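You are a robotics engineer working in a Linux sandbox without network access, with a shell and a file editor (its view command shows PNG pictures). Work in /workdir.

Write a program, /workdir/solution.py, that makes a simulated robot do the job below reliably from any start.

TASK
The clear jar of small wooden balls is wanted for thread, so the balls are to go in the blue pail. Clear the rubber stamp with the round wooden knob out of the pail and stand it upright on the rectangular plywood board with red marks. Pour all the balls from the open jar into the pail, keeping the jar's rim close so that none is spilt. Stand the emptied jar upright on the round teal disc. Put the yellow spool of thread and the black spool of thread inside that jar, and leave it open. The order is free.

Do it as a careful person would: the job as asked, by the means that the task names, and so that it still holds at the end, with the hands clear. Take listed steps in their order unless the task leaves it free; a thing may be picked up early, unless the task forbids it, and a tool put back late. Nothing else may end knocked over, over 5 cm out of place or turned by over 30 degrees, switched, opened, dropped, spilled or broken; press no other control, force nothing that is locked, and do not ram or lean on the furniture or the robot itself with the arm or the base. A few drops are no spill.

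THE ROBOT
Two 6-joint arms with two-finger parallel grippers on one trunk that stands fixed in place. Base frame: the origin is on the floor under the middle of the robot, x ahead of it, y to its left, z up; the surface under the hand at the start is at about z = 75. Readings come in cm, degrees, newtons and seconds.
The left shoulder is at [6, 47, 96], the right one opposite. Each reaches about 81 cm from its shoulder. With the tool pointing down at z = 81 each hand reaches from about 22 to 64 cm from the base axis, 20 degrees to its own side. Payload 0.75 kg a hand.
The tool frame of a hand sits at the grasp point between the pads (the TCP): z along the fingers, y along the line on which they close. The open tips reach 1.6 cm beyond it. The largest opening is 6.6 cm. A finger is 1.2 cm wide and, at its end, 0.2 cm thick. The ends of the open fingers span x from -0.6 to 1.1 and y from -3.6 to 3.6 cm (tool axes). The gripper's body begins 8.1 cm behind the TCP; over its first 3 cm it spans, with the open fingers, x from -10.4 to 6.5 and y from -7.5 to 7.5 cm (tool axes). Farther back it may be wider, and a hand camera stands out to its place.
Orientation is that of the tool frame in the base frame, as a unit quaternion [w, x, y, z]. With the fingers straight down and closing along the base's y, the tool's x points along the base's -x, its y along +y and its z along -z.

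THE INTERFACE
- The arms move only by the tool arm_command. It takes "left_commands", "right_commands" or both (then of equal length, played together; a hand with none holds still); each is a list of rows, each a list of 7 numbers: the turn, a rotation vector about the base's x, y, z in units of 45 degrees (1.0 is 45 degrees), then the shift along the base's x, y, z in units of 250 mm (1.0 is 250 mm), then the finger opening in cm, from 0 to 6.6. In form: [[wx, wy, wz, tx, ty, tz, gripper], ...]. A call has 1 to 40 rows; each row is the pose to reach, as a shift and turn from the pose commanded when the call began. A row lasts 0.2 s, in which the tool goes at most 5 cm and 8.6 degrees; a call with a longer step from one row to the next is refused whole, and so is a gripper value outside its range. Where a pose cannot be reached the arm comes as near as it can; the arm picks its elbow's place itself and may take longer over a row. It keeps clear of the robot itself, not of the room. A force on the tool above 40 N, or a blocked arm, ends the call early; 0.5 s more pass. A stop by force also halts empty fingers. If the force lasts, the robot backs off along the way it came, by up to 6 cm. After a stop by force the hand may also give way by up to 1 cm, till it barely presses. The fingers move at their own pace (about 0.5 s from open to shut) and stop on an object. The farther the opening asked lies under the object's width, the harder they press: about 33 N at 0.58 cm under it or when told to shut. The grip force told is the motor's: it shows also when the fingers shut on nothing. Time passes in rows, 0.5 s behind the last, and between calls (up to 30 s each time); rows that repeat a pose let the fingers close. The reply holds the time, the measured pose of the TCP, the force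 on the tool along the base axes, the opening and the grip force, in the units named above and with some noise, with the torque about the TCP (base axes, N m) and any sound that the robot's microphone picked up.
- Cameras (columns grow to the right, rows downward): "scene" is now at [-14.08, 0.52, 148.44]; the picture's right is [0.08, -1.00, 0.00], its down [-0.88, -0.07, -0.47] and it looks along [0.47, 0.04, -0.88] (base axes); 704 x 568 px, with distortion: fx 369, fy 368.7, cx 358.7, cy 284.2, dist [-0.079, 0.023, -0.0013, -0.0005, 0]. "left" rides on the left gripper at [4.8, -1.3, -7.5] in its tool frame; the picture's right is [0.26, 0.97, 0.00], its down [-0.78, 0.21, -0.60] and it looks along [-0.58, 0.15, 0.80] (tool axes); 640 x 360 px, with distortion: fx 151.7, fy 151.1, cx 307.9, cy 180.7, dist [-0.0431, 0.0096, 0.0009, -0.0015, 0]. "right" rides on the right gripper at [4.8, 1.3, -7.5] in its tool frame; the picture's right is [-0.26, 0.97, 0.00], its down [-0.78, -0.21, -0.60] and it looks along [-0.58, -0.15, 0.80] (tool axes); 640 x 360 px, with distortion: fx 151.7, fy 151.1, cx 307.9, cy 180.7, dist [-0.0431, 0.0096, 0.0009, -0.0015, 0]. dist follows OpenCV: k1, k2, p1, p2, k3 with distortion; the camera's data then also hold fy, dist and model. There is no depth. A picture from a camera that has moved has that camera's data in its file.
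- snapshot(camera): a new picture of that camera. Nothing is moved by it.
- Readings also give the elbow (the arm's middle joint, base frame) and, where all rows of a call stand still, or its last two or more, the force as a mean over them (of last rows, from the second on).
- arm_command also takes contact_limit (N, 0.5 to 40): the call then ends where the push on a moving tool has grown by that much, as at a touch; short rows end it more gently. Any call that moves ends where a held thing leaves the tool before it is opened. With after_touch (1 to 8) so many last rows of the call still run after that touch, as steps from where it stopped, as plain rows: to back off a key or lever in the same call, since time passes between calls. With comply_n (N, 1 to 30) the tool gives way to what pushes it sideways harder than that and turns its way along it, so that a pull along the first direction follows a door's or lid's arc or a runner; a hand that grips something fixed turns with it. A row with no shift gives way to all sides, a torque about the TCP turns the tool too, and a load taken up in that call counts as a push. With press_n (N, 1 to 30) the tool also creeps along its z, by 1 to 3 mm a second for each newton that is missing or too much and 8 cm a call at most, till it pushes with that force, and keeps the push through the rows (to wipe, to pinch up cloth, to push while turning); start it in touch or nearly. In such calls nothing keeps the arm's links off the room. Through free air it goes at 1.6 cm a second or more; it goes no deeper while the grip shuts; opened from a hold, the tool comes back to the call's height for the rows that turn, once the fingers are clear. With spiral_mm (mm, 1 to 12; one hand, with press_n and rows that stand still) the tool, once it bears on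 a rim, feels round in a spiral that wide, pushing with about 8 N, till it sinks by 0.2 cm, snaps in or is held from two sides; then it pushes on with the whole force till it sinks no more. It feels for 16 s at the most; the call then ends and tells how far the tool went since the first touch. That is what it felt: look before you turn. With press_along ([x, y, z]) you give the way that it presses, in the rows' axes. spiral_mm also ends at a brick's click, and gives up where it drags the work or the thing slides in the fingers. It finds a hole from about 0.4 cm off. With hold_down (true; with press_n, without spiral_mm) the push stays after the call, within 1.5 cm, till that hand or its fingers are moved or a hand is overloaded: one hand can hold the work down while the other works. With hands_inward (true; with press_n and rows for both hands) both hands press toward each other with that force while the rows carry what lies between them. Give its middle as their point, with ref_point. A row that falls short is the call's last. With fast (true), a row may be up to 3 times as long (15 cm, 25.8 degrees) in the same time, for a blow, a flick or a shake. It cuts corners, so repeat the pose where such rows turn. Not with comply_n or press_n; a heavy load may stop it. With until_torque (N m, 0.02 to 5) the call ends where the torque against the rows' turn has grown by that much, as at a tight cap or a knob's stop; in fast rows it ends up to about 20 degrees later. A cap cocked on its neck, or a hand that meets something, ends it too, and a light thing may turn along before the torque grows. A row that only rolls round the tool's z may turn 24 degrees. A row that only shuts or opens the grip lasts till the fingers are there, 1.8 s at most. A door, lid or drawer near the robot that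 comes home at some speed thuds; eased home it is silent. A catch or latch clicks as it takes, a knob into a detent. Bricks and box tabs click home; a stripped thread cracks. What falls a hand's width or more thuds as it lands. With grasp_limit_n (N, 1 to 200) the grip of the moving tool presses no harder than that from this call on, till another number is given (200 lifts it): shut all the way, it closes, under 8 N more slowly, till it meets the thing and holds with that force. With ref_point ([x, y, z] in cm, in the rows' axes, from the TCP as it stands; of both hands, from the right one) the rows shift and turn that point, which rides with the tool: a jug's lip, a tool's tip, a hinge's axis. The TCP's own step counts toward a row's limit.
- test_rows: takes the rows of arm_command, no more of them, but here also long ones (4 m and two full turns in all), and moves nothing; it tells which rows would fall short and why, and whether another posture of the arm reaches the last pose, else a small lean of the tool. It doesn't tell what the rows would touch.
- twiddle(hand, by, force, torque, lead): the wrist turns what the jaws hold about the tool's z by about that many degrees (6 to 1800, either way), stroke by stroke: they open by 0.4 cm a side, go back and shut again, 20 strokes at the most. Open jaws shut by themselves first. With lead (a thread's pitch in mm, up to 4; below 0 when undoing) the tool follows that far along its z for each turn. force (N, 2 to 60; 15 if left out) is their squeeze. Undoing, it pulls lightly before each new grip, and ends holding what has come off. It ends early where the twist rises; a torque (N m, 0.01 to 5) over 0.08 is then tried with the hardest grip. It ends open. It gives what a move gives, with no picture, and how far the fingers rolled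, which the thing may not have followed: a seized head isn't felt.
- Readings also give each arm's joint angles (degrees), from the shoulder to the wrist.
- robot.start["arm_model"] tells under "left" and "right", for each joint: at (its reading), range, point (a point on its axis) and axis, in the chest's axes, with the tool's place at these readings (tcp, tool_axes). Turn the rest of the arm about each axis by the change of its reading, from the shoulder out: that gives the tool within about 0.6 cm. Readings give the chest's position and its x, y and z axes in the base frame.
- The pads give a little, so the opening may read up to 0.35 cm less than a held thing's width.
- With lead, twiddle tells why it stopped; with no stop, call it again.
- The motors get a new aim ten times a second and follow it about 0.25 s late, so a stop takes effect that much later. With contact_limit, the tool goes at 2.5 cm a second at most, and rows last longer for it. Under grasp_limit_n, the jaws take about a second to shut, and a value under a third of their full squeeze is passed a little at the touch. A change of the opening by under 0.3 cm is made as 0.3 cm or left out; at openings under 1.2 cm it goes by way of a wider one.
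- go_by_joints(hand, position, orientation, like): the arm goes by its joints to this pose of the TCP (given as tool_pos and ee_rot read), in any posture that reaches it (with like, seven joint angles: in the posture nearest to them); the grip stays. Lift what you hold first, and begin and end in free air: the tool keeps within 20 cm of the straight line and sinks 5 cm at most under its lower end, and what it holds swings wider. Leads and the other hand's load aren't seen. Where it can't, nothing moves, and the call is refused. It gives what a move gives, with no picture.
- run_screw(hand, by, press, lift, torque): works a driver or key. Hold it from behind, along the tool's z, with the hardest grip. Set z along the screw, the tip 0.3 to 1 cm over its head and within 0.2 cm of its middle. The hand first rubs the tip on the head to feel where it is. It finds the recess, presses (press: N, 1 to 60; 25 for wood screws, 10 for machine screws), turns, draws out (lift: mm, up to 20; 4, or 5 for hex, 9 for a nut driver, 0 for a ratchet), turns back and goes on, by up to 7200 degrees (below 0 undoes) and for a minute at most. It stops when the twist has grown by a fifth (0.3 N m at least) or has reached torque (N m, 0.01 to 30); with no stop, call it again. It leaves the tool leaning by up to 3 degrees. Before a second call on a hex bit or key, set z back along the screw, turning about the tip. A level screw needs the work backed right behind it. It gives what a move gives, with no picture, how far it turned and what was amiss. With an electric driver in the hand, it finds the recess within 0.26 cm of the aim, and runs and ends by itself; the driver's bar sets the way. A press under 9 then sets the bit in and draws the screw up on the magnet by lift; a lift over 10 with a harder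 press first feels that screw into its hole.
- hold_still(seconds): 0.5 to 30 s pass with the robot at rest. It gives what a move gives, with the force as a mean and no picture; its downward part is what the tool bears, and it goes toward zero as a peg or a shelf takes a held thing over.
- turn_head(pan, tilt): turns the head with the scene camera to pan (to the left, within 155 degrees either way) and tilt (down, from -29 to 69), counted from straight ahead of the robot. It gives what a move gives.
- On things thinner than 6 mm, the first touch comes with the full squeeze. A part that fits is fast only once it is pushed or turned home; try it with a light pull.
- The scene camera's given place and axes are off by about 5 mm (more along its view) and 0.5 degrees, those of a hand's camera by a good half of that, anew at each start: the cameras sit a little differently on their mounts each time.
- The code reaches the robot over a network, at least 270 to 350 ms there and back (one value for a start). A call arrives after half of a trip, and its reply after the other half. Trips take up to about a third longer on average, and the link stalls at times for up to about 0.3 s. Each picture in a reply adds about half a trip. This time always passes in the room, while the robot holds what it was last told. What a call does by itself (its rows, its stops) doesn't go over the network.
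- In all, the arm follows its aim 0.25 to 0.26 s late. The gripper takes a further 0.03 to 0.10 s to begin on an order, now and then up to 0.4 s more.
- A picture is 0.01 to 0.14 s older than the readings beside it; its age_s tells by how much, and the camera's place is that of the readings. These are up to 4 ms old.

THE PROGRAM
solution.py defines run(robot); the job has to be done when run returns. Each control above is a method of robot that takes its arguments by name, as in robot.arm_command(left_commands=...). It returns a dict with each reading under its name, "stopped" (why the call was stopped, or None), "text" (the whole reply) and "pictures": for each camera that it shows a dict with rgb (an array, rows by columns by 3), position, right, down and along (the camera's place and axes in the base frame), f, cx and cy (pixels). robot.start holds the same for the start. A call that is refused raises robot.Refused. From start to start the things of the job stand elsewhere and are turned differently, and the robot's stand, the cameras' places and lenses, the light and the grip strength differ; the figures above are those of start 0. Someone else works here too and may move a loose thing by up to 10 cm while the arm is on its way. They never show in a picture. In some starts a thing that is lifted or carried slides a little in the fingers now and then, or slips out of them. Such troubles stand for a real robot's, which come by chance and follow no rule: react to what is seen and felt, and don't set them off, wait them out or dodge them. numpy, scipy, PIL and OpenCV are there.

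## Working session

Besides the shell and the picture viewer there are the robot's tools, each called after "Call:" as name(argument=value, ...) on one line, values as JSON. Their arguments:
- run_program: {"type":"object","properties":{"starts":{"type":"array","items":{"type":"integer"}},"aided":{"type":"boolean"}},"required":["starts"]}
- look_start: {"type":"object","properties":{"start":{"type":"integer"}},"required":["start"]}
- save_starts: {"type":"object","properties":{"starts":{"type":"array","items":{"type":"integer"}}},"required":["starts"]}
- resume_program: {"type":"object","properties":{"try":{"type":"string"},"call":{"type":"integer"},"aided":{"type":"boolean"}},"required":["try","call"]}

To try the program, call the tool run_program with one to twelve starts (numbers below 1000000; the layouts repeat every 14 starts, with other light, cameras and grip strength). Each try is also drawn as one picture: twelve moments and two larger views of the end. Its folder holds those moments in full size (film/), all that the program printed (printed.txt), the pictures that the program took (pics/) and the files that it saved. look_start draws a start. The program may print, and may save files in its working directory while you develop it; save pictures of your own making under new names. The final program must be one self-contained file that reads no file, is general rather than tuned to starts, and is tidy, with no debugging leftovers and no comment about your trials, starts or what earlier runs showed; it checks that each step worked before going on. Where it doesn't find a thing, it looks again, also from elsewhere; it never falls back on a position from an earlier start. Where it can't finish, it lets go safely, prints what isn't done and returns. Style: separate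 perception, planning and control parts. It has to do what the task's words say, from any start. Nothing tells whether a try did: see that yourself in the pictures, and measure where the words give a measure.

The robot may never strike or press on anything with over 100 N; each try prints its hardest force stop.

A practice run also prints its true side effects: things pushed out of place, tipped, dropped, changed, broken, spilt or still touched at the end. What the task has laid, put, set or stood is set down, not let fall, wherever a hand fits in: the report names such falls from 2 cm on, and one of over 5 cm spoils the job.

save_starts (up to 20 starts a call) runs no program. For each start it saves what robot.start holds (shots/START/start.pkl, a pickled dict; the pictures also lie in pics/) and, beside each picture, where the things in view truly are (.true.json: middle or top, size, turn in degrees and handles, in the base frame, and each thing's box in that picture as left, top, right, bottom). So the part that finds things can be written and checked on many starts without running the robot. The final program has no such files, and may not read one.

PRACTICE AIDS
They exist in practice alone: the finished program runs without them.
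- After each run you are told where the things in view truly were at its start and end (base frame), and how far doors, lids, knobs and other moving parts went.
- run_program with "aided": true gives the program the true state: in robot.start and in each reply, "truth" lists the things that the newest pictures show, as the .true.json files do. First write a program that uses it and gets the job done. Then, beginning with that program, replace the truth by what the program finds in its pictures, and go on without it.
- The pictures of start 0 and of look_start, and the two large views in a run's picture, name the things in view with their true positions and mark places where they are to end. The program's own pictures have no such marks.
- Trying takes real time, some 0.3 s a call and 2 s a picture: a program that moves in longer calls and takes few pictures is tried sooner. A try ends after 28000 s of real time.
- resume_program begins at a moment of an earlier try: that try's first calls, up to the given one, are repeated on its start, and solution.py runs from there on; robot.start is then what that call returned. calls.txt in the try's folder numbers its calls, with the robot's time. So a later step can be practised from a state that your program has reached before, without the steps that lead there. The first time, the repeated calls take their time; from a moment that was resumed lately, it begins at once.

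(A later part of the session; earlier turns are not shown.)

Call:
run_program(starts=[22,23,24,25,26,27,28,29,30,31,32,33])

```text
start 22: the program ran to its end; ended at 283 s after 163 calls; force stops 0; side effects: none; picture: runs/015_start22/film.png
truly, at the start (base frame, cm): price stamp middle [42.0, 7.0, 79.3], turned -90.0 degrees; plywood offcut middle [43.9, 35.1, 75.3], turned 100.0 degrees; craft ball jar middle [49.3, -29.3, 79.0], turned 57.0 degrees; slop pail middle [42.0, 7.0, 83.5], turned -90.0 degrees; teal wooden round middle [46.3, -10.5, 75.2], turned 165.0 degrees; thread spool middle [38.6, -24.5, 77.1], turned 2.0 degrees; thread spool middle [37.5, -7.1, 77.1], turned -54.0 degrees; craft ball jar lid middle [40.0, -33.0, 75.6], turned -90.0 degrees
truly, at the end (base frame, cm): price stamp middle [43.8, 34.1, 79.5], turned -61.0 degrees; plywood offcut middle [43.7, 35.2, 75.3], turned 100.0 degrees; craft ball jar middle [46.7, -10.0, 79.5], turned 86.0 degrees; slop pail middle [41.8, 7.0, 83.5], turned -90.0 degrees; teal wooden round middle [46.3, -10.5, 75.3], turned 165.0 degrees; thread spool middle [46.6, -10.1, 78.0], turned 7.0 degrees; thread spool middle [46.8, -9.8, 82.3], turned -85.0 degrees; craft ball jar lid middle [40.0, -33.0, 75.6], turned -90.0 degrees; battery box lid middle [57.3, 50.5, 76.9], turned to -0.0 degrees (shut 0.0, open 150.0)
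truly, parts that move: battery box lid turns from 0 (shut) to 150 (open) degrees: -0 at the start, -0 to -0 on the way, -0 at the end; decoupage glue bottle flip lid turns from 0 (shut) to 165 (open) degrees: -0 at the start, -0 to -0 on the way, -0 at the end; brown paint bottle flip lid turns from 0 (shut) to 165 (open) degrees: -0 at the start, -0 to -0 on the way, -0 at the end
Setback: the yellow spool is no longer where it was.
The job is done.
calls 163 real 593 s cpu 33 s

start 23: the program ran to its end; ended at 294 s after 158 calls; force stops 0; side effects: none; picture: runs/015_start23/film.png
truly, at the start (base frame, cm): price stamp middle [47.0, 7.0, 79.3], turned -90.0 degrees; plywood offcut middle [45.6, 31.6, 75.3], turned 59.0 degrees; craft ball jar middle [52.6, -23.4, 79.0], turned -174.0 degrees; slop pail middle [47.0, 7.0, 83.5], turned -90.0 degrees; teal wooden round middle [49.8, -12.1, 75.2], turned -95.0 degrees; thread spool middle [37.1, -21.9, 77.1], turned 11.0 degrees; thread spool middle [39.5, -12.2, 77.1], turned -77.0 degrees
truly, at the end (base frame, cm): price stamp middle [44.8, 30.4, 79.5], turned -66.0 degrees; plywood offcut middle [45.6, 31.6, 75.3], turned 59.0 degrees; craft ball jar middle [49.3, -12.0, 79.5], turned -109.0 degrees; slop pail middle [46.9, 7.3, 83.5], turned -90.0 degrees; teal wooden round middle [49.8, -12.1, 75.3], turned -95.0 degrees; thread spool middle [49.1, -12.0, 78.0], turned 13.0 degrees; thread spool middle [49.4, -11.7, 82.3], turned -62.0 degrees; craft ball jar lid middle [45.0, -33.0, 75.6], turned -90.0 degrees
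truly, parts that move: battery box lid turns from 0 (shut) to 150 (open) degrees: -0 at the start, -0 to -0 on the way, -0 at the end; decoupage glue bottle flip lid turns from 0 (shut) to 165 (open) degrees: -0 at the start, -0 to -0 on the way, -0 at the end; brown paint bottle flip lid turns from 0 (shut) to 165 (open) degrees: -0 at the start, -0 to -0 on the way, -0 at the end
Setback: the stamp slipped out of the fingers.
The job is done.
calls 158 real 610 s cpu 45 s

start 24: the program ran to its end; ended at 264 s after 153 calls; force stops 0; side effects: none; picture: runs/015_start24/film.png
truly, at the start (base frame, cm): price stamp middle [42.0, 12.0, 79.3], turned -90.0 degrees; plywood offcut middle [40.0, 39.3, 75.3], turned 14.0 degrees; craft ball jar middle [49.3, -32.7, 79.0], turned -20.0 degrees; slop pail middle [42.0, 12.0, 83.5], turned -90.0 degrees; teal wooden round middle [45.4, -5.3, 75.2], turned -84.0 degrees; thread spool middle [36.0, -4.7, 77.1], turned 161.0 degrees; thread spool middle [32.6, -16.2, 77.1], turned 131.0 degrees; craft ball jar lid middle [40.0, -28.0, 75.6], turned -90.0 degrees
truly, at the end (base frame, cm): price stamp middle [39.6, 38.6, 79.5], turned -58.0 degrees; plywood offcut middle [40.0, 39.3, 75.3], turned 14.0 degrees; craft ball jar middle [45.3, -5.5, 79.5], turned 37.0 degrees; slop pail middle [42.1, 12.2, 83.5], turned -90.0 degrees; teal wooden round middle [45.4, -5.3, 75.3], turned -84.0 degrees; thread spool middle [45.3, -5.2, 78.0], turned -167.0 degrees; thread spool middle [45.2, -5.4, 82.3], turned 128.0 degrees; craft ball jar lid middle [40.0, -28.0, 75.6], turned -90.0 degrees
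truly, parts that move: battery box lid turns from 0 (shut) to 150 (open) degrees: -0 at the start, -0 to -0 on the way, -0 at the end; decoupage glue bottle flip lid turns from 0 (shut) to 165 (open) degrees: -0 at the start, -0 to -0 on the way, -0 at the end; brown paint bottle flip lid turns from 0 (shut) to 165 (open) degrees: -0 at the start, -0 to -0 on the way, -0 at the end
The job is done.
calls 153 real 567 s cpu 31 s

start 25: the program ran to its end; ended at 523 s after 248 calls; force stops 0; side effects: spool on the floor; picture: runs/015_start25/film.png
truly, at the start (base frame, cm): price stamp middle [47.0, 12.0, 79.3], turned -90.0 degrees; plywood offcut middle [51.1, 41.6, 75.3], turned 86.0 degrees; craft ball jar middle [50.9, -19.8, 79.0], turned 106.0 degrees; slop pail middle [47.0, 12.0, 83.5], turned -90.0 degrees; teal wooden round middle [47.8, -4.8, 75.2], turned 173.0 degrees; thread spool middle [35.2, -10.0, 77.1], turned 11.0 degrees; thread spool middle [44.0, -17.7, 77.1], turned -132.0 degrees
truly, at the end (base frame, cm): price stamp middle [51.1, 41.5, 79.5], turned -56.0 degrees; plywood offcut middle [51.0, 41.6, 75.3], turned 86.0 degrees; craft ball jar middle [48.2, -4.7, 79.5], turned 41.0 degrees; slop pail middle [47.0, 12.1, 83.5], turned -90.0 degrees; teal wooden round middle [47.8, -4.8, 75.3], turned 173.0 degrees; thread spool middle [27.4, -47.3, 1.4], turned -137.0 degrees; thread spool middle [48.7, -4.5, 78.0], turned -140.0 degrees; craft ball jar lid middle [45.0, -28.0, 75.6], turned -90.0 degrees
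truly, parts that move: battery box lid turns from 0 (shut) to 150 (open) degrees: -0 at the start, -0 to -0 on the way, -0 at the end; decoupage glue bottle flip lid turns from 0 (shut) to 165 (open) degrees: -0 at the start, -0 to -0 on the way, -0 at the end
Setback: the disc is no longer where it was.
Setback: the yellow spool is not to be seen.
Setback: the yellow spool is not to be seen.
Setback: the yellow spool is not to be seen.
Setback: the yellow spool is not to be seen.
Setback: the yellow spool is not to be seen.
Setback: the yellow spool is not to be seen.
Setback: the yellow spool is not to be seen.
Setback: the yellow spool is not to be seen.
Setback: the yellow spool is not to be seen.
Setback: the yellow spool is not to be seen.
Setback: the yellow spool is not to be seen.
Setback: the yellow spool is not to be seen.
Not done: putting the yellow spool in the jar.
calls 248 real 974 s cpu 104 s

start 26: the program ran to its end; ended at 284 s after 151 calls; force stops 0; side effects: none; picture: runs/015_start26/film.png
truly, at the start (base frame, cm): price stamp middle [39.7, 5.1, 79.3], turned 38.0 degrees; plywood offcut middle [34.9, 28.7, 75.3], turned -35.0 degrees; craft ball jar middle [49.2, -35.2, 79.0], turned -94.0 degrees; slop pail middle [39.7, 5.1, 83.5], turned 38.0 degrees; teal wooden round middle [47.6, -19.0, 75.2], turned -91.0 degrees; thread spool middle [38.8, -12.9, 77.1], turned 142.0 degrees; thread spool middle [34.6, -25.1, 77.1], turned -60.0 degrees
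truly, at the end (base frame, cm): price stamp middle [34.6, 28.6, 79.5], turned 58.0 degrees; plywood offcut middle [34.9, 28.7, 75.3], turned -35.0 degrees; craft ball jar middle [46.4, -19.9, 79.5], turned -56.0 degrees; slop pail middle [39.6, 5.1, 83.5], turned 38.0 degrees; teal wooden round middle [47.6, -19.0, 75.3], turned -91.0 degrees; thread spool middle [46.5, -19.5, 78.0], turned -169.0 degrees; thread spool middle [46.6, -19.5, 82.3], turned -63.0 degrees; craft ball jar lid middle [40.0, -38.0, 75.6], turned -90.0 degrees; battery box lid middle [57.3, 45.5, 76.9], turned to -0.0 degrees (shut 0.0, open 150.0)
truly, parts that move: battery box lid turns from 0 (shut) to 150 (open) degrees: -0 at the start, -0 to -0 on the way, -0 at the end; decoupage glue bottle flip lid turns from 0 (shut) to 165 (open) degrees: -0 at the start, -0 to -0 on the way, -0 at the end; brown paint bottle flip lid turns from 0 (shut) to 165 (open) degrees: -0 at the start, -0 to -0 on the way, -0 at the end
Setback: the yellow spool is no longer where it was.
The job is done.
calls 151 real 604 s cpu 34 s

start 27: the program ran to its end; ended at 238 s after 141 calls; force stops 0; side effects: none; picture: runs/015_start27/film.png
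truly, at the start (base frame, cm): price stamp middle [32.6, 2.5, 79.3], turned 99.0 degrees; plywood offcut middle [40.6, 24.0, 75.3], turned 55.0 degrees; craft ball jar middle [45.4, -39.3, 79.0], turned -83.0 degrees; slop pail middle [32.6, 2.5, 83.5], turned 99.0 degrees; teal wooden round middle [42.2, -22.9, 75.2], turned 24.0 degrees; thread spool middle [29.4, -17.2, 77.1], turned 34.0 degrees; thread spool middle [28.8, -31.9, 77.1], turned 11.0 degrees; craft ball jar lid middle [35.0, -38.0, 75.6], turned -90.0 degrees
truly, at the end (base frame, cm): price stamp middle [40.4, 23.8, 79.5], turned 125.0 degrees; plywood offcut middle [40.6, 24.0, 75.3], turned 55.0 degrees; craft ball jar middle [42.4, -23.0, 79.5], turned -86.0 degrees; slop pail middle [32.6, 2.5, 83.5], turned 99.0 degrees; teal wooden round middle [42.2, -22.9, 75.3], turned 24.0 degrees; thread spool middle [42.5, -23.0, 78.0], turned 31.0 degrees; thread spool middle [42.5, -23.0, 82.3], turned 3.0 degrees; craft ball jar lid middle [35.0, -38.0, 75.6], turned -90.0 degrees; battery box lid middle [52.3, 45.5, 76.9], turned to -0.0 degrees (shut 0.0, open 150.0); fairy light switch middle [52.2, 41.6, 77.0], slid to 0.0 (shut 0.0, open 0.6); fairy light battery box middle [52.5, 44.7, 75.9], turned -90.0 degrees; white marker cap middle [53.2, -41.3, 75.8], turned 2.0 degrees
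truly, parts that move: battery box lid turns from 0 (shut) to 150 (open) degrees: -0 at the start, -0 to -0 on the way, -0 at the end; fairy light switch slides from 0 (shut) to 6 (open) mm: 0 at the start, 0 to 0 on the way, 0 at the end; decoupage glue bottle flip lid turns from 0 (shut) to 165 (open) degrees: -0 at the start, -0 to -0 on the way, -0 at the end; brown paint bottle flip lid turns from 0 (shut) to 165 (open) degrees: -0 at the start, -0 to -0 on the way, -0 at the end
The job is done.
calls 141 real 508 s cpu 29 s

start 28: the program ran to its end; ended at 260 s after 144 calls; force stops 0; side effects: none; picture: runs/015_start28/film.png
truly, at the start (base frame, cm): price stamp middle [33.3, 2.9, 79.3], turned 14.0 degrees; plywood offcut middle [38.2, 24.9, 75.3], turned -58.0 degrees; craft ball jar middle [44.6, -37.4, 79.0], turned 88.0 degrees; slop pail middle [33.3, 2.9, 83.5], turned 14.0 degrees; teal wooden round middle [40.1, -15.0, 75.2], turned 83.0 degrees; thread spool middle [29.7, -14.0, 77.1], turned 68.0 degrees; thread spool middle [37.5, -30.6, 77.1], turned -92.0 degrees; craft ball jar lid middle [35.0, -38.0, 75.6], turned -90.0 degrees
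truly, at the end (base frame, cm): price stamp middle [37.8, 24.8, 79.5], turned 58.0 degrees; plywood offcut middle [38.2, 24.9, 75.3], turned -58.0 degrees; craft ball jar middle [39.9, -15.5, 79.5], turned 131.0 degrees; slop pail middle [33.2, 2.9, 83.5], turned 14.0 degrees; teal wooden round middle [40.1, -15.0, 75.3], turned 83.0 degrees; thread spool middle [40.0, -15.3, 78.0], turned 87.0 degrees; thread spool middle [40.0, -15.5, 82.3], turned -77.0 degrees; craft ball jar lid middle [35.0, -38.0, 75.6], turned -90.0 degrees; battery box lid middle [52.3, 45.5, 76.9], turned to -0.0 degrees (shut 0.0, open 150.0); fairy light switch middle [52.2, 41.6, 77.0], slid to 0.0 (shut 0.0, open 0.6); fairy light battery box middle [52.5, 44.7, 75.9], turned -90.0 degrees
truly, parts that move: battery box lid turns from 0 (shut) to 150 (open) degrees: -0 at the start, -0 to -0 on the way, -0 at the end; fairy light switch slides from 0 (shut) to 6 (open) mm: 0 at the start, 0 to 0 on the way, 0 at the end; decoupage glue bottle flip lid turns from 0 (shut) to 165 (open) degrees: -0 at the start, -0 to -0 on the way, -0 at the end; brown paint bottle flip lid turns from 0 (shut) to 165 (open) degrees: -0 at the start, -0 to -0 on the way, -0 at the end
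The job is done.
calls 144 real 564 s cpu 30 s

start 29: the program ran to its end; ended at 267 s after 149 calls; force stops 0; side effects: none; picture: runs/015_start29/film.png
truly, at the start (base frame, cm): price stamp middle [41.7, 8.9, 79.3], turned 4.0 degrees; plywood offcut middle [43.2, 33.9, 75.3], turned 38.0 degrees; craft ball jar middle [54.5, -20.1, 79.0], turned -83.0 degrees; slop pail middle [41.7, 8.9, 83.5], turned 4.0 degrees; teal wooden round middle [45.5, -8.3, 75.2], turned -1.0 degrees; thread spool middle [37.4, -8.0, 77.1], turned -150.0 degrees; thread spool middle [41.5, -21.0, 77.1], turned 27.0 degrees; craft ball jar lid middle [45.0, -28.0, 75.6], turned -90.0 degrees
truly, at the end (base frame, cm): price stamp middle [43.1, 33.5, 79.5], turned 50.0 degrees; plywood offcut middle [43.2, 33.9, 75.3], turned 38.0 degrees; craft ball jar middle [45.4, -8.6, 79.5], turned -47.0 degrees; slop pail middle [41.4, 8.9, 83.5], turned 4.0 degrees; teal wooden round middle [45.5, -8.3, 75.3], turned 0.0 degrees; thread spool middle [45.7, -8.1, 78.0], turned -129.0 degrees; thread spool middle [45.6, -8.4, 82.3], turned 34.0 degrees; craft ball jar lid middle [45.0, -28.0, 75.6], turned -90.0 degrees
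truly, parts that move: battery box lid turns from 0 (shut) to 150 (open) degrees: -0 at the start, -0 to -0 on the way, -0 at the end; decoupage glue bottle flip lid turns from 0 (shut) to 165 (open) degrees: -0 at the start, -0 to -0 on the way, -0 at the end; brown paint bottle flip lid turns from 0 (shut) to 165 (open) degrees: -0 at the start, -0 to -0 on the way, -0 at the end
The job is done.
calls 149 real 557 s cpu 32 s

start 30: the program ran to its end; ended at 660 s after 360 calls; force stops 0; side effects: none; picture: runs/015_start30/film.png
truly, at the start (base frame, cm): price stamp middle [36.5, 9.1, 79.3], turned -74.0 degrees; plywood offcut middle [45.9, 34.3, 75.3], turned 127.0 degrees; craft ball jar middle [48.3, -33.0, 79.0], turned -158.0 degrees; slop pail middle [36.5, 9.1, 83.5], turned -74.0 degrees; teal wooden round middle [33.9, -10.7, 75.2], turned 93.0 degrees; thread spool middle [37.8, -22.3, 77.1], turned 25.0 degrees; thread spool middle [49.8, -24.1, 77.1], turned 43.0 degrees; craft ball jar lid middle [40.0, -33.0, 75.6], turned -90.0 degrees
truly, at the end (base frame, cm): price stamp middle [45.9, 33.6, 79.5], turned -41.0 degrees; plywood offcut middle [46.1, 34.2, 75.3], turned 127.0 degrees; craft ball jar middle [33.6, -10.6, 79.5], turned -136.0 degrees; slop pail middle [36.4, 9.3, 83.5], turned -74.0 degrees; teal wooden round middle [33.7, -10.4, 75.3], turned 92.0 degrees; thread spool middle [32.6, -11.0, 78.0], turned 54.0 degrees; thread spool middle [34.0, -9.6, 82.2], turned 84.0 degrees; craft ball jar lid middle [40.0, -33.0, 75.6], turned -90.0 degrees; white marker cap middle [58.2, -36.3, 75.8], turned 2.0 degrees; white paint marker middle [58.0, -30.9, 75.7], turned 2.0 degrees; sunflower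 jar sign middle [69.6, -49.0, 75.6], turned -90.0 degrees; decoupage glue bottle flip lid middle [70.4, -26.0, 84.2], turned to -0.0 degrees (shut 0.0, open 165.0); decoupage glue bottle cap middle [70.5, -26.0, 83.2], turned -82.0 degrees; brown paint bottle flip lid middle [76.2, -25.1, 90.0], turned to -0.0 degrees (shut 0.0, open 165.0); decoupage glue bottle middle [70.5, -26.0, 79.3], turned -82.0 degrees; brown paint bottle cap middle [76.3, -25.1, 88.9], turned -90.0 degrees
truly, parts that move: battery box lid turns from 0 (shut) to 150 (open) degrees: -0 at the start, -0 to -0 on the way, -0 at the end; fairy light switch slides from 0 (shut) to 6 (open) mm: 0 at the start, 0 to 0 on the way, 0 at the end; decoupage glue bottle flip lid turns from 0 (shut) to 165 (open) degrees: -0 at the start, -0 to -0 on the way, -0 at the end; brown paint bottle flip lid turns from 0 (shut) to 165 (open) degrees: -0 at the start, -0 to -0 on the way, -0 at the end
Setback: the jar is not to be seen.
Setback: the jar is not to be seen.
Setback: the jar is not to be seen.
Setback: the jar is not to be seen.
Setback: the jar is not to be seen.
Setback: the jar is not to be seen.
Setback: the jar is not to be seen.
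Setback: the jar is not to be seen.
Setback: the jar is not to be seen.
Setback: the jar is not to be seen.
Setback: the jar is not to be seen.
Setback: the jar is not to be seen.
Setback: the jar is not to be seen.
Setback: the jar is not to be seen.
Setback: the jar is not to be seen.
Setback: the jar is not to be seen.
Setback: the jar is not to be seen.
Setback: the jar is not to be seen.
Setback: the jar is not to be seen.
Setback: the jar is not to be seen.
Setback: the jar is not to be seen.
Setback: the jar is not to be seen.
The job is done.
calls 360 real 1547 s cpu 89 s

start 31: the program ran to its end; ended at 272 s after 148 calls; force stops 0; side effects: none; picture: runs/015_start31/film.png
truly, at the start (base frame, cm): price stamp middle [42.0, 2.0, 79.3], turned -90.0 degrees; plywood offcut middle [37.7, 22.4, 75.3], turned 75.0 degrees; craft ball jar middle [46.7, -28.1, 79.0], turned 77.0 degrees; slop pail middle [42.0, 2.0, 83.5], turned -90.0 degrees; teal wooden round middle [46.0, -16.7, 75.2], turned -176.0 degrees; thread spool middle [29.4, -18.0, 77.1], turned 17.0 degrees; thread spool middle [33.5, -32.8, 77.1], turned 171.0 degrees
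truly, at the end (base frame, cm): price stamp middle [37.4, 21.9, 79.5], turned -77.0 degrees; plywood offcut middle [37.7, 22.4, 75.3], turned 75.0 degrees; craft ball jar middle [46.3, -16.0, 79.5], turned 101.0 degrees; slop pail middle [41.9, 2.0, 83.5], turned -90.0 degrees; teal wooden round middle [46.0, -16.7, 75.3], turned -176.0 degrees; thread spool middle [46.8, -15.6, 78.0], turned 3.0 degrees; thread spool middle [46.2, -16.0, 82.3], turned -178.0 degrees; craft ball jar lid middle [40.0, -38.0, 75.6], turned -90.0 degrees; battery box lid middle [57.3, 45.5, 76.9], turned to -0.0 degrees (shut 0.0, open 150.0); fairy light switch middle [57.2, 41.6, 77.0], slid to 0.0 (shut 0.0, open 0.6)
truly, parts that move: battery box lid turns from 0 (shut) to 150 (open) degrees: -0 at the start, -0 to -0 on the way, -0 at the end; fairy light switch slides from 0 (shut) to 6 (open) mm: 0 at the start, 0 to 0 on the way, 0 at the end; decoupage glue bottle flip lid turns from 0 (shut) to 165 (open) degrees: -0 at the start, -0 to -0 on the way, -0 at the end; brown paint bottle flip lid turns from 0 (shut) to 165 (open) degrees: -0 at the start, -0 to -0 on the way, -0 at the end
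Setback: the disc is no longer where it was.
The job is done.
calls 148 real 583 s cpu 32 s

start 32: the program ran to its end; ended at 260 s after 144 calls; force stops 0; side effects: none; picture: runs/015_start32/film.png
truly, at the start (base frame, cm): price stamp middle [39.2, 17.2, 79.3], turned -85.0 degrees; plywood offcut middle [35.0, 40.4, 75.3], turned 52.0 degrees; craft ball jar middle [48.4, -17.0, 79.0], turned 175.0 degrees; slop pail middle [39.2, 17.2, 83.5], turned -85.0 degrees; teal wooden round middle [43.2, -6.6, 75.2], turned 88.0 degrees; thread spool middle [30.9, -10.1, 77.1], turned -15.0 degrees; thread spool middle [40.8, -18.5, 77.1], turned 53.0 degrees
truly, at the end (base frame, cm): price stamp middle [34.9, 40.3, 79.5], turned -57.0 degrees; plywood offcut middle [34.9, 40.4, 75.3], turned 52.0 degrees; craft ball jar middle [43.1, -6.6, 79.5], turned -173.0 degrees; slop pail middle [39.0, 17.4, 83.5], turned -85.0 degrees; teal wooden round middle [43.2, -6.6, 75.3], turned 88.0 degrees; thread spool middle [43.0, -6.3, 78.0], turned -26.0 degrees; thread spool middle [43.4, -6.4, 82.3], turned 61.0 degrees; craft ball jar lid middle [40.0, -28.0, 75.6], turned -90.0 degrees; battery box lid middle [57.3, 55.5, 76.9], turned to -0.0 degrees (shut 0.0, open 150.0)
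truly, parts that move: battery box lid turns from 0 (shut) to 150 (open) degrees: -0 at the start, -0 to -0 on the way, -0 at the end; decoupage glue bottle flip lid turns from 0 (shut) to 165 (open) degrees: -0 at the start, -0 to -0 on the way, -0 at the end; brown paint bottle flip lid turns from 0 (shut) to 165 (open) degrees: -0 at the start, -0 to -0 on the way, -0 at the end
The job is done.
calls 144 real 543 s cpu 31 s

start 33: the program ran to its end; ended at 736 s after 371 calls; force stops 0; side effects: bead jar was dropped, not set down; picture: runs/015_start33/film.png
truly, at the start (base frame, cm): price stamp middle [40.6, 7.9, 79.3], turned 88.0 degrees; plywood offcut middle [46.5, 35.1, 75.3], turned -88.0 degrees; craft ball jar middle [54.6, -21.9, 79.0], turned -44.0 degrees; slop pail middle [40.6, 7.9, 83.5], turned 88.0 degrees; teal wooden round middle [50.9, -10.2, 75.2], turned -27.0 degrees; thread spool middle [39.8, -6.6, 77.1], turned -151.0 degrees; thread spool middle [35.3, -17.9, 77.1], turned 76.0 degrees
truly, at the end (base frame, cm): price stamp middle [46.9, 35.0, 79.5], turned 121.0 degrees; plywood offcut middle [46.8, 35.0, 75.3], turned -88.0 degrees; craft ball jar middle [32.9, -24.0, 79.0], turned 28.0 degrees; slop pail middle [40.5, 8.0, 83.5], turned 89.0 degrees; teal wooden round middle [50.9, -10.2, 75.3], turned -27.0 degrees; thread spool middle [33.6, -24.3, 77.5], turned 148.0 degrees; thread spool middle [35.3, -17.9, 77.1], turned 76.0 degrees; craft ball jar lid middle [45.0, -28.0, 75.6], turned -90.0 degrees
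truly, parts that move: battery box lid turns from 0 (shut) to 150 (open) degrees: -0 at the start, -0 to -0 on the way, -0 at the end; decoupage glue bottle flip lid turns from 0 (shut) to 165 (open) degrees: -0 at the start, -0 to -0 on the way, -0 at the end
Setback: the jar is not to be seen.
Setback: the jar is not to be seen.
Setback: the jar is not to be seen.
Setback: the jar is not to be seen.
Setback: the jar is not to be seen.
Setback: the jar is not to be seen.
Setback: the jar is not to be seen.
Setback: the jar is not to be seen.
Setback: the jar is not to be seen.
Setback: the jar is not to be seen.
Setback: the jar is not to be seen.
Setback: the jar is not to be seen.
Setback: the jar is not to be seen.
Setback: the jar is not to be seen.
Setback: the jar is not to be seen.
Setback: the jar is not to be seen.
Setback: the jar is not to be seen.
Setback: the jar is not to be seen.
Setback: the jar is not to be seen.
Setback: the jar is not to be seen.
Setback: the jar is not to be seen.
Setback: the jar is not to be seen.
Setback: the jar is not to be seen.
Setback: the jar is not to be seen.
Setback: the jar is not to be seen.
Setback: the jar is not to be seen.
Setback: the jar is not to be seen.
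Setback: the jar is not to be seen.
Setback: the jar is not to be seen.
Setback: the jar is not to be seen.
Setback: the jar is not to be seen.
Setback: the jar is not to be seen.
Not done: standing the jar on the disc; putting the yellow spool in the jar; putting the black spool in the jar.
calls 371 real 1549 s cpu 140 s
```

```bash
cd /workdir && t() { grep -v "sink" runs/015_start$1/trace.txt | cut -c1-190 | awk -v a="$2" 'f||$0~a{f=1;print}' | head -$3; }; echo 25; t 25 "take_jar" 62; echo; echo 33; t 33 "take_jar" 52
```

```text
25
#41 t83 empty_jar/take_jar/bend_wrist r go_by_joints -> [ 44.03 -46.99 101.89] F[3. 1. 7.] w6.59
#42 t88 empty_jar/take_jar/travel r 22 rows d[  7.71  19.31 -14.18] g6.6 -> [ 51.73 -27.82  87.59] F[ 4. -0.  4.] w6.59
#43 empty_jar/take_jar/look snapshot right
   . located [-3.66  1.55 -0.89] [ 0.6  -0.01 -0.3 ] matches 17 
   . jar [ 51.24 -19.64  75.  ] 0.1468038803491837
#44 t91 empty_jar/take_jar/settle r 3 rows d[-1.02  2.76 -3.93] g6.6 -> [ 50.61 -25.16  83.65] F[ 4. -1.  4.] w6.59
#45 empty_jar/take_jar/look snapshot right
   . jar [ 51.36 -19.7   75.  ] 0.1330847382545471
#46 t93 empty_jar/take_jar/settle r 2 rows d[ 0.18  2.8  -1.54] g6.6 -> [ 50.31 -22.37  81.69] F[-15.  -3.   6.] w6.59
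#47 t94 empty_jar/take_jar/settle r 1 rows d[ 0.5  -0.03  0.22] g6.6 -> [ 50.9  -22.24  81.86] F[-15.  -2.   6.] w6.59
#48 t95 empty_jar/take_jar/settle r 1 rows d[-0.09 -0.16  0.05] g6.6 -> [ 50.95 -22.28  81.86] F[-5.  1.  3.] w6.59
#49 t96 empty_jar/take_jar/settle r 1 rows d[-0.14 -0.12  0.05] g6.6 -> [ 50.91 -22.35  81.87] F[4. 2. 1.] w6.59
#50 empty_jar/take_jar/look snapshot right
   . jar [ 51.38 -19.82  75.  ] 0.13258050736926852
#51 t97 empty_jar/take_jar/settle r 1 rows d[-0.16  0.96 -0.5 ] g6.6 -> [ 50.56 -21.78  81.6 ] F[-15.  -3.   6.] w6.59
#52 t98 empty_jar/take_jar/settle r 1 rows d[ 0.25  0.3  -0.29] g6.6 -> [ 50.74 -21.38  81.24] F[-14.  -3.   7.] w6.59
#53 t100 empty_jar/take_jar/settle r 1 rows d[ 0.07 -0.1   0.07] g6.6 -> [ 50.95 -21.37  81.29] F[-6. -2.  5.] w6.59
#54 t100 empty_jar/take_jar/settle r 1 rows d[-0.14 -0.11  0.02] g6.6 -> [ 50.94 -21.37  81.26] F[6. 1. 2.] w6.59
#55 t102 empty_jar/take_jar/settle r 1 rows d[-0.13 -0.11  0.05] g6.6 -> [ 50.75 -21.46  81.21] F[-4.  0.  3.] w6.59
#56 t103 empty_jar/take_jar/settle r 2 rows d[ 0.02  2.23 -1.2 ] g6.6 -> [ 50.51 -19.53  80.21] F[-14.  -4.   7.] w6.59
#57 t104 empty_jar/take_jar/settle r 1 rows d[ 0.26  0.3  -0.2 ] g6.6 -> [ 50.86 -19.22  80.05] F[-14.  -4.   6.] w6.59
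#58 t106 take_jar/grasp/set_opening r 2 rows d[0. 0. 0.] g0.0 -> [ 50.92 -19.18  80.01] F[-9. -3.  6.] w5.33
#59 t107 empty_jar/take_jar/withdraw r 3 rows d[0. 0. 5.] g0.0 -> [ 50.99 -19.14  83.19] F[ 16.   4. -10.] w5.33
#60 t112 empty_jar/pour/travel r 18 rows d[-2.47 32.76 18.17] g0.0 -> [ 48.69  13.63 102.29] F[-12. -22.   2.] w5.33
#61 t117 work/empty_jar/pour r 20 rows d[-3.25  0.95 -3.41] g0.0 -> [45.35 14.74 98.89] F[-13. -28.  -2.] w5.33
#62 empty_jar/pour/look snapshot right
   . rim [46.23  9.4  91.98] 0.3438185 [47.65 12.21 75.  ]
#63 t119 empty_jar/pour/tip_out r 6 rows d[-0.25 -3.77 -1.26] g0.0 -> [45.26 11.05 95.28] F[12. 24. -4.] w5.33
#64 t124 empty_jar/pour/tip_out r 21 rows d[-3.15 -3.85  2.66] g0.0 -> [42.41  7.23 99.08] F[ 7. 15. -4.] w5.33
#65 t127 empty_jar/pour/tip_out r 6 rows d[1.73 1.23 0.7 ] g0.0 -> [43.81  8.4  98.61] F[-3. -2. -8.] w5.33
#66 pour/tip_out/look snapshot right
   . balls 0.0
#67 t130 empty_jar/pour/tip_out r 8 rows d[1.27 2.62 1.01] g0.0 -> [ 44.94  10.85 102.18] F[ -9. -21.  -0.] w5.33
#68 t135 work/empty_jar/pour r 22 rows d[2.81 3.15 1.06] g0.0 -> [ 47.92  14.41 101.84] F[ 7. 16. -2.] w5.33
#69 t136 work/empty_jar/pour r 2 rows d[ 0.6  -0.79  1.5 ] g0.0 -> [ 48.51  13.9  101.78] F[14. 25. -7.] w5.33
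#70 t140 empty_jar/stand_jar/travel r 13 rows d[ -7.81 -20.62 -14.82] g0.0 -> [40.8  -7.37 90.88] F[2. 3. 5.] w5.33
#71 empty_jar/stand_jar/look snapshot right
   . located [2.41 1.26 3.05] [-0.14  0.91  0.37] matches 34 
   . disc [48.21 -5.06 75.5 ] [48.24 -4.91 75.5 ]
#72 stand_jar/check_unmoved/head_view snapshot scene
Setback: the disc is no longer where it was.
#73 t146 look_around/park/travel r 17 rows d[  3.29 -40.56  10.93] g0.0 -> [ 44.02 -47.66 102.03] F[2. 2. 9.] w5.33
#74 work/look_around/head_view snapshot scene
   . things {'pail': [47.6, 12.2], 'board': [51.1, 42.0], 'disc': [48.2, -4.9], 'yellow': [35.4, -10.2], 'black': [44.4, -18.0], 'stamp': [51.5, 42.2]} unseen {'stamp'} ['balls', 'stamp']
#75 t152 empty_jar/stand_jar/travel r 18 rows d[ -2.16  38.83 -15.71] g0.0 -> [41.91 -9.09 86.32] F[3. 3. 5.] w5.33
#76 empty_jar/stand_jar/look snapshot right
   . located [2.41 1.26 3.05] [-0.14  0.91  0.37] matches 10 FAILED
   . disc [48.6  -4.69 75.5 ] [48.24 -4.92 75.5 ]
#77 stand_jar/check_unmoved/head_view snapshot scene
#78 t155 work/empty_jar/stand_jar r 3 rows d[ 7.22  3.63 -0.74] g0.0 -> [48.61 -5.69 84.82] F[-10. -12.   4.] w5.33
#91 t168 empty_jar/stand_jar/set_down r 1 rows d[0.  0.  0.4] g0.0 -> [49.25 -5.35 79.84] F[-4. -3.  5.] w5.33
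#92 t170 set_down/release/set_opening r 2 rows d[0. 0. 0.] g6.6 -> [49.23 -5.41 79.65] F[-0. -0.  3.] w6.59
#93 t172 stand_jar/set_down/withdraw r 4 rows d[-4.71 -2.18  3.01] g6.6 -> [44.44 -7.93 80.76] F[  9.  10. -11.] w6.59
#94 t176 look_around/park/travel r 19 rows d[ -0.3  -39.98  20.87] g6.6 -> [ 44.38 -47.58 103.57] F[6. 2. 6.] w6.59 heard=thud
#95 work/look_around/head_view snapshot scene
   . thread [np.float64(0.0), np.float64(0.0)]
   . things {'pail': [47.6, 12.2], 'board': [51.1, 41.8], 'disc': [48.3, -4.9], 'yellow': [43.0, -27.4], 'black': [44.4, -18.0], 'stamp': [51.5, 42.2], 'jar': [48.7, -4.7]} unseen {'stamp'} 
#96 t182 work/stow/bend_wrist r go_by_joints -> [ 30.39 -47.82 110.63] F[ 2.  1. -9.] w6.59
#97 t187 stow/seek_spool/look_down r 15 rows d[ 14.54  18.98 -22.46] g6.6 -> [ 44.55 -28.97  89.13] F[3. 1. 7.] w6.59
#98 seek_spool/look_down/look snapshot right
   . located [-1.69  0.75 -0.68] [ 0.69 -0.57 -0.02] matches 33 
   . sight yellow 0.41 [0.41, 0.36] None

33
#38 t79 empty_jar/take_jar/bend_wrist r go_by_joints -> [ 44.03 -47.02 101.96] F[1. 0. 9.] w6.59
#39 t83 empty_jar/take_jar/travel r 14 rows d[  3.1   25.45 -14.25] g6.6 -> [ 47.06 -21.55  87.59] F[2. 1. 5.] w6.59
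#40 empty_jar/take_jar/look snapshot right
   . located [-2.57 -3.    4.06] [0.79 0.65 0.78] matches 27 
   . jar [ 56.38 -22.68  75.  ] 0.14690791643582857
#41 t85 empty_jar/take_jar/settle r 4 rows d[ 3.03 -1.48 -4.97] g6.6 -> [ 49.68 -23.3   82.39] F[-10.  -8.   6.] w6.59
#42 t86 empty_jar/take_jar/settle r 1 rows d[0.44 0.26 0.04] g6.6 -> [ 50.13 -23.04  82.3 ] F[-9. -6.  7.] w6.59
#43 empty_jar/take_jar/look snapshot right
   . jar [ 56.   -22.63  75.  ] 0.16806152720510223
#44 t88 empty_jar/take_jar/settle r 2 rows d[ 2.3  -0.09 -1.37] g6.6 -> [ 52.36 -23.19  80.95] F[-10.  -6.   7.] w6.59
#45 t89 empty_jar/take_jar/settle r 1 rows d[ 0.14  0.06 -0.12] g6.6 -> [ 52.57 -23.06  80.79] F[-10.  -7.   6.] w6.59
#46 empty_jar/take_jar/look snapshot right
   . jar [ 56.45 -22.86  75.  ] 0.156893765054098
#47 t90 empty_jar/take_jar/settle r 1 rows d[ 1.38 -0.36 -0.49] g6.6 -> [ 53.88 -23.35  80.32] F[-10.  -6.   6.] w6.59
#48 t91 empty_jar/take_jar/settle r 1 rows d[ 0.11 -0.07 -0.09] g6.6 -> [ 54.04 -23.35  80.26] F[-6. -4.  7.] w6.59
#49 t92 empty_jar/take_jar/settle r 2 rows d[ 2.2  -0.19 -1.33] g6.6 -> [ 56.1  -23.64  78.79] F[-10.  -7.   6.] w6.59
#50 t94 empty_jar/take_jar/settle r 1 rows d[0.14 0.1  0.14] g6.6 -> [ 56.35 -23.51  78.83] F[-11.  -7.   7.] w6.59
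#51 t95 take_jar/grasp/set_opening r 2 rows d[0. 0. 0.] g0.0 -> [ 56.47 -23.37  78.88] F[-2. -1.  5.] w5.18
#52 t97 empty_jar/take_jar/withdraw r 3 rows d[0. 0. 5.] g0.0 -> [ 56.37 -23.64  82.02] F[ 11.   9. -12.] w5.18
#53 t101 empty_jar/pour/travel r 17 rows d[-12.84  32.08  18.26] g0.0 -> [ 44.08   8.59 101.56] F[ -8. -16.   2.] w5.17
#54 t106 work/empty_jar/pour r 19 rows d[-4.07  0.43 -3.76] g0.0 -> [39.8   9.16 96.57] F[ 0.  4. -2.] w5.17
#55 empty_jar/pour/look snapshot right
   . rim [41.88  8.3  92.65] 0.55149746 [42.7   7.58 75.  ]
#56 t108 empty_jar/pour/tip_out r 7 rows d[0.91 0.04 0.62] g0.0 -> [40.69  9.15 97.01] F[-0.  3. -2.] w5.17
#57 t113 empty_jar/pour/tip_out r 21 rows d[-3.32 -3.97  0.47] g0.0 -> [37.71  5.33 97.95] F[ 5. 12. -4.] w5.17
#58 t115 empty_jar/pour/tip_out r 6 rows d[1.66 1.14 1.33] g0.0 -> [38.96  6.38 97.93] F[-1.  0. -9.] w5.17
#59 pour/tip_out/look snapshot right
   . balls 0.0
#60 t118 empty_jar/pour/tip_out r 8 rows d[1.65 2.83 1.16] g0.0 -> [ 40.63   9.14 101.56] F[ -8. -19.  -2.] w5.17
#61 t124 work/empty_jar/pour r 22 rows d[ 2.12 -0.34  1.26] g0.0 -> [ 42.82   9.03 103.21] F[1. 4. 4.] w5.17
#62 t125 work/empty_jar/pour r 3 rows d[ 0.71 -0.59 -0.28] g0.0 -> [ 43.52   8.48 103.15] F[1. 2. 5.] w5.17
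#63 t129 empty_jar/stand_jar/travel r 14 rows d[  5.71 -26.39 -16.63] g0.0 -> [ 49.23 -18.17  86.88] F[ 0. -2.  4.] w5.17
#64 empty_jar/stand_jar/look snapshot right
   . located [-2.57 -3.    4.06] [0.79 0.65 0.13] matches 10 FAILED
   . disc [54.39 -9.93 75.5 ] [ 52.57 -10.75  75.5 ]
#65 stand_jar/check_unmoved/head_view snapshot scene
#66 t132 work/empty_jar/stand_jar r 3 rows d[ 3.63  7.95 -1.16] g0.0 -> [ 52.58 -10.52  85.13] F[-12.  -8.   4.] w5.17
#78 t143 empty_jar/stand_jar/set_down r 1 rows d[0.  0.  0.4] g0.0 -> [ 53.2  -10.17  80.46] F[4. 1. 4.] w5.17
#79 t145 set_down/release/set_opening r 2 rows d[0. 0. 0.] g6.6 -> [ 53.02 -10.18  80.2 ] F[ 0. -0.  4.] w6.58
#80 t146 stand_jar/set_down/withdraw r 4 rows d[-1.88 -4.83  3.03] g6.6 -> [ 50.63 -15.01  81.13] F[ 11.   6. -11.] w6.58
#81 t151 look_around/park/travel r 20 rows d[ -7.42 -32.64  20.74] g6.6 -> [ 43.87 -47.41 103.33] F[14.  1. -3.] w6.58
#82 work/look_around/head_view snapshot scene
   . thread [np.float64(0.0), np.float64(0.0)]
   . things {'pail': [42.7, 7.6], 'board': [48.5, 35.6], 'disc': [52.5, -10.7], 'yellow': [41.1, -7.1], 'black': [36.5, -18.5], 'stamp': [48.4, 35.4], 'jar': [52.3, -11.1]} unseen {'stamp'} 
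#83 t157 work/stow/bend_wrist r go_by_joints -> [ 29.37 -47.58 110.99] F[ 0. -1. -8.] w6.58
#84 t162 stow/seek_spool/look_down r 20 rows d[ 12.35  39.58 -22.62] g6.6 -> [41.44 -8.03 89.2 ] F[1. 3. 5.] w6.58
#85 seek_spool/look_down/look snapshot right
   . located [-2.16 -3.01  3.56] [ 1.03 -0.24  0.42] matches 58 
   . sight yellow 0.84 [0.84, 0.45] (array([40.97, -7.39, 75.8 ]), 0, (0, 0))
#86 t166 stow/take/travel r 9 rows d[-1.54  0.84  1.39] g4.8 -> [39.66 -7.47 89.61] F[-11.  -7.  -2.] w4.77
#87 t167 stow/take/settle r 1 rows d[ 0.28  0.2  -1.17] g4.8 -> [40.17 -7.22 89.24] F[ 0. -1.  5.] w4.77
#88 t168 stow/take/settle r 1 rows d[-0.23 -0.05 -0.8 ] g4.8 -> [40.09 -7.21 88.48] F[3. 1. 6.] w4.77
```

```bash
cd /workdir && t() { grep -v "sink" runs/015_start$1/trace.txt | cut -c1-190 | awk -v a="$2" 'f||$0~a{f=1;print}' | head -$3; }; echo 30; t 30 "stand_jar" 60
```

```text
30
#61 t125 empty_jar/stand_jar/travel r 14 rows d[-10.71 -23.99 -16.18] g0.0 -> [ 27.   -13.38  90.82] F[2. 3. 5.] w5.42
#62 empty_jar/stand_jar/look snapshot right
   . located [ 0.21 -2.33 -2.68] [-0.24 -1.2   0.06] matches 15 
   . disc [ 33.23 -11.41  75.5 ] [ 33.69 -11.1   75.5 ]
#63 stand_jar/check_unmoved/head_view snapshot scene
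#64 t128 work/empty_jar/stand_jar r 3 rows d[ 7.39  3.54 -5.15] g0.0 -> [ 34.13 -10.55  85.24] F[ -5. -11.   4.] w5.42
#78 t143 empty_jar/stand_jar/set_down r 1 rows d[0.  0.  0.4] g0.0 -> [34.55 -9.57 79.76] F[-0.  2.  6.] w5.42
#79 t144 set_down/release/set_opening r 2 rows d[0. 0. 0.] g6.6 -> [34.3  -9.66 79.39] F[1. 4. 2.] w6.6
#80 t146 stand_jar/set_down/withdraw r 4 rows d[-4.81 -1.93  3.03] g6.6 -> [ 29.31 -11.8   81.37] F[  3.  10. -11.] w6.6
#81 t150 look_around/park/travel r 18 rows d[ 14.93 -34.    20.57] g6.6 -> [ 44.26 -45.56 102.59] F[-12.   2.   3.] w6.6
#82 work/look_around/head_view snapshot scene
   . thread [np.float64(0.0), np.float64(0.0)]
   . things {'pail': [36.1, 8.9], 'board': [45.6, 33.6], 'disc': [33.7, -11.1], 'yellow': [37.6, -22.7], 'black': [49.7, -24.4], 'stamp': [45.4, 33.3], 'jar': [33.7, -10.7]} unseen {'stamp'}
#83 t156 work/stow/bend_wrist r go_by_joints -> [ 30.49 -45.82 110.95] F[ 1.  1. -8.] w6.6
#84 t161 stow/seek_spool/look_down r 16 rows d[  9.06  24.18 -22.41] g6.6 -> [ 39.32 -21.82  89.55] F[2. 1. 5.] w6.6
#85 seek_spool/look_down/look snapshot right
   . located [ 2.14 -1.83 -1.14] [-0.03 -0.05  0.32] matches 71 
   . sight yellow 0.87 [0.87, 0.34] (array([ 37.71, -22.96,  75.6 ]), 0, (0, 0))
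#86 t164 stow/take/travel r 6 rows d[-1.31 -0.97  0.85] g4.8 -> [ 37.76 -22.86  89.95] F[-12.  -9.  -1.] w4.79
#87 t165 stow/take/settle r 1 rows d[ 0.22  0.13 -1.67] g4.8 -> [ 38.22 -22.49  88.73] F[3. 2. 6.] w4.79
#88 t166 stow/take/settle r 1 rows d[-0.24 -0.24 -0.45] g4.8 -> [ 37.98 -22.74  88.06] F[4. 2. 6.] w4.79
#89 stow/take/look snapshot right
   . located [ 2.09 -1.92 -0.9 ] [-0.08  0.09 -0.07] matches 48 
   . sight yellow 0.93  (array([ 37.85, -22.88,  75.  ]), 0, (0, 0))
#90 t169 stow/take/settle r 4 rows d[ 0.18 -0.09 -5.66] g4.8 -> [ 38.1  -22.73  82.58] F[2. 2. 5.] w4.79
#91 stow/take/look snapshot right
   . sight yellow 0.88  (array([ 37.77, -22.82,  75.04]), 0, (0, 0))
#92 t171 stow/take/settle r 2 rows d[ 0.02 -0.05 -2.44] g4.8 -> [ 38.13 -22.87  80.09] F[2. 2. 6.] w4.79
#93 t173 take/grasp/set_opening r 2 rows d[0. 0. 0.] g0.0 -> [ 38.11 -22.89  79.96] F[-4. -3.  3.] w2.65
#94 t175 stow/take/withdraw r 6 rows d[0.   0.   9.15] g0.0 -> [ 37.75 -23.19  87.34] F[ -0.   0. -10.] w2.65
#95 t177 stow/put_in_jar/look_down r 8 rows d[-3.2  11.58  6.73] g0.0 -> [ 34.97 -11.34  94.29] F[11. 13.  0.] w2.65
#96 put_in_jar/look_down/look snapshot right
   . located [ 2.6  -1.46 -1.05] [-0.3   0.33  0.04] matches 48 
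   . jar [ 33.76 -10.74  75.5 ] 0.15839633634013514 [ 33.69 -10.67  75.5 ]
#97 t180 stow/put_in_jar/settle r 7 rows d[-0.74  0.36 -4.02] g0.0 -> [ 34.06 -11.2   91.49] F[-10. -14.  -2.] w2.65
#98 t182 stow/put_in_jar/settle r 1 rows d[ 0.13  0.31 -1.18] g0.0 -> [ 34.17 -10.91  90.29] F[-11. -15.  -3.] w2.65
#99 stow/put_in_jar/look snapshot right
   . located [ 2.51 -0.97 -0.85] [-0.45  0.35  0.09] matches 54 
   . jar [ 33.58 -10.81  75.5 ] 0.186416498044642 [ 33.76 -10.74  75.5 ]
#100 t184 stow/put_in_jar/settle r 1 rows d[ 0.01 -0.19 -1.39] g0.0 -> [ 34.29 -10.83  89.25] F[3. 4. 6.] w2.65
#101 t185 stow/put_in_jar/settle r 1 rows d[-0.13 -0.15 -0.39] g0.0 -> [ 34.16 -11.04  88.81] F[2. 3. 5.] w2.65
   . rests False [ 33.72 -10.67  85.26]
#108 t193 put_in_jar/release/set_opening r 2 rows d[0. 0. 0.] g3.2 -> [ 34.14 -11.04  84.98] F[3. 3. 5.] w3.25
#109 t194 stow/put_in_jar/withdraw r 3 rows d[0. 0. 5.] g3.2 -> [ 33.86 -11.43  87.95] F[  0.  -1. -10.] w3.25
#110 t199 look_around/park/travel r 19 rows d[ -3.41 -35.92  23.96] g3.2 -> [ 31.25 -46.79 113.72] F[10.  1. 10.] w3.25
#111 work/look_around/head_view snapshot scene
   . thread [np.float64(2.2433525679646973), np.float64(0.0)]
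   . things {'pail': [36.1, 8.9], 'board': [45.6, 33.6], 'disc': [33.7, -11.1], 'black': [49.7, -24.4], 'stamp': [45.4, 33.3], 'jar': [33.4, -10.9]} unseen {'stamp'} ['balls', 'jar', 'stamp'
#112 t206 stow/seek_spool/look_down r 18 rows d[ 20.51  21.57 -25.21] g6.6 -> [ 51.29 -25.39  88.86] F[3. 1. 6.] w6.6
#113 seek_spool/look_down/look snapshot right
   . located [ 2.4  -2.19 -0.44] [-0.11 -0.18  0.57] matches 78 
   . sight black 0.86 [0.86, 0.36] (array([ 49.7 , -24.61,  75.4 ]), 0, (0, 0))
#114 t210 stow/take/travel r 6 rows d[-1.26  1.07  1.03] g4.8 -> [ 49.8  -24.46  89.53] F[-19. -10.  -2.] w4.79
#115 t211 stow/take/settle r 1 rows d[ 0.24  0.22 -1.7 ] g4.8 -> [ 50.12 -24.22  88.22] F[-1. -2.  4.] w4.79
#116 stow/take/look snapshot right
   . located [ 1.92 -2.17 -0.6 ] [ 0.07 -0.03  0.01] matches 77 
   . sight black 0.94  (array([ 49.89, -24.63,  75.09]), 0, (0, 0))
#117 t214 stow/take/settle r 4 rows d[-0.07 -0.26 -5.73] g4.8 -> [ 50.02 -24.38  82.51] F[3. 2. 6.] w4.79
#118 stow/take/look snapshot right
   . sight black 0.9  (array([ 49.85, -24.6 ,  75.01]), 0, (0, 0))
```

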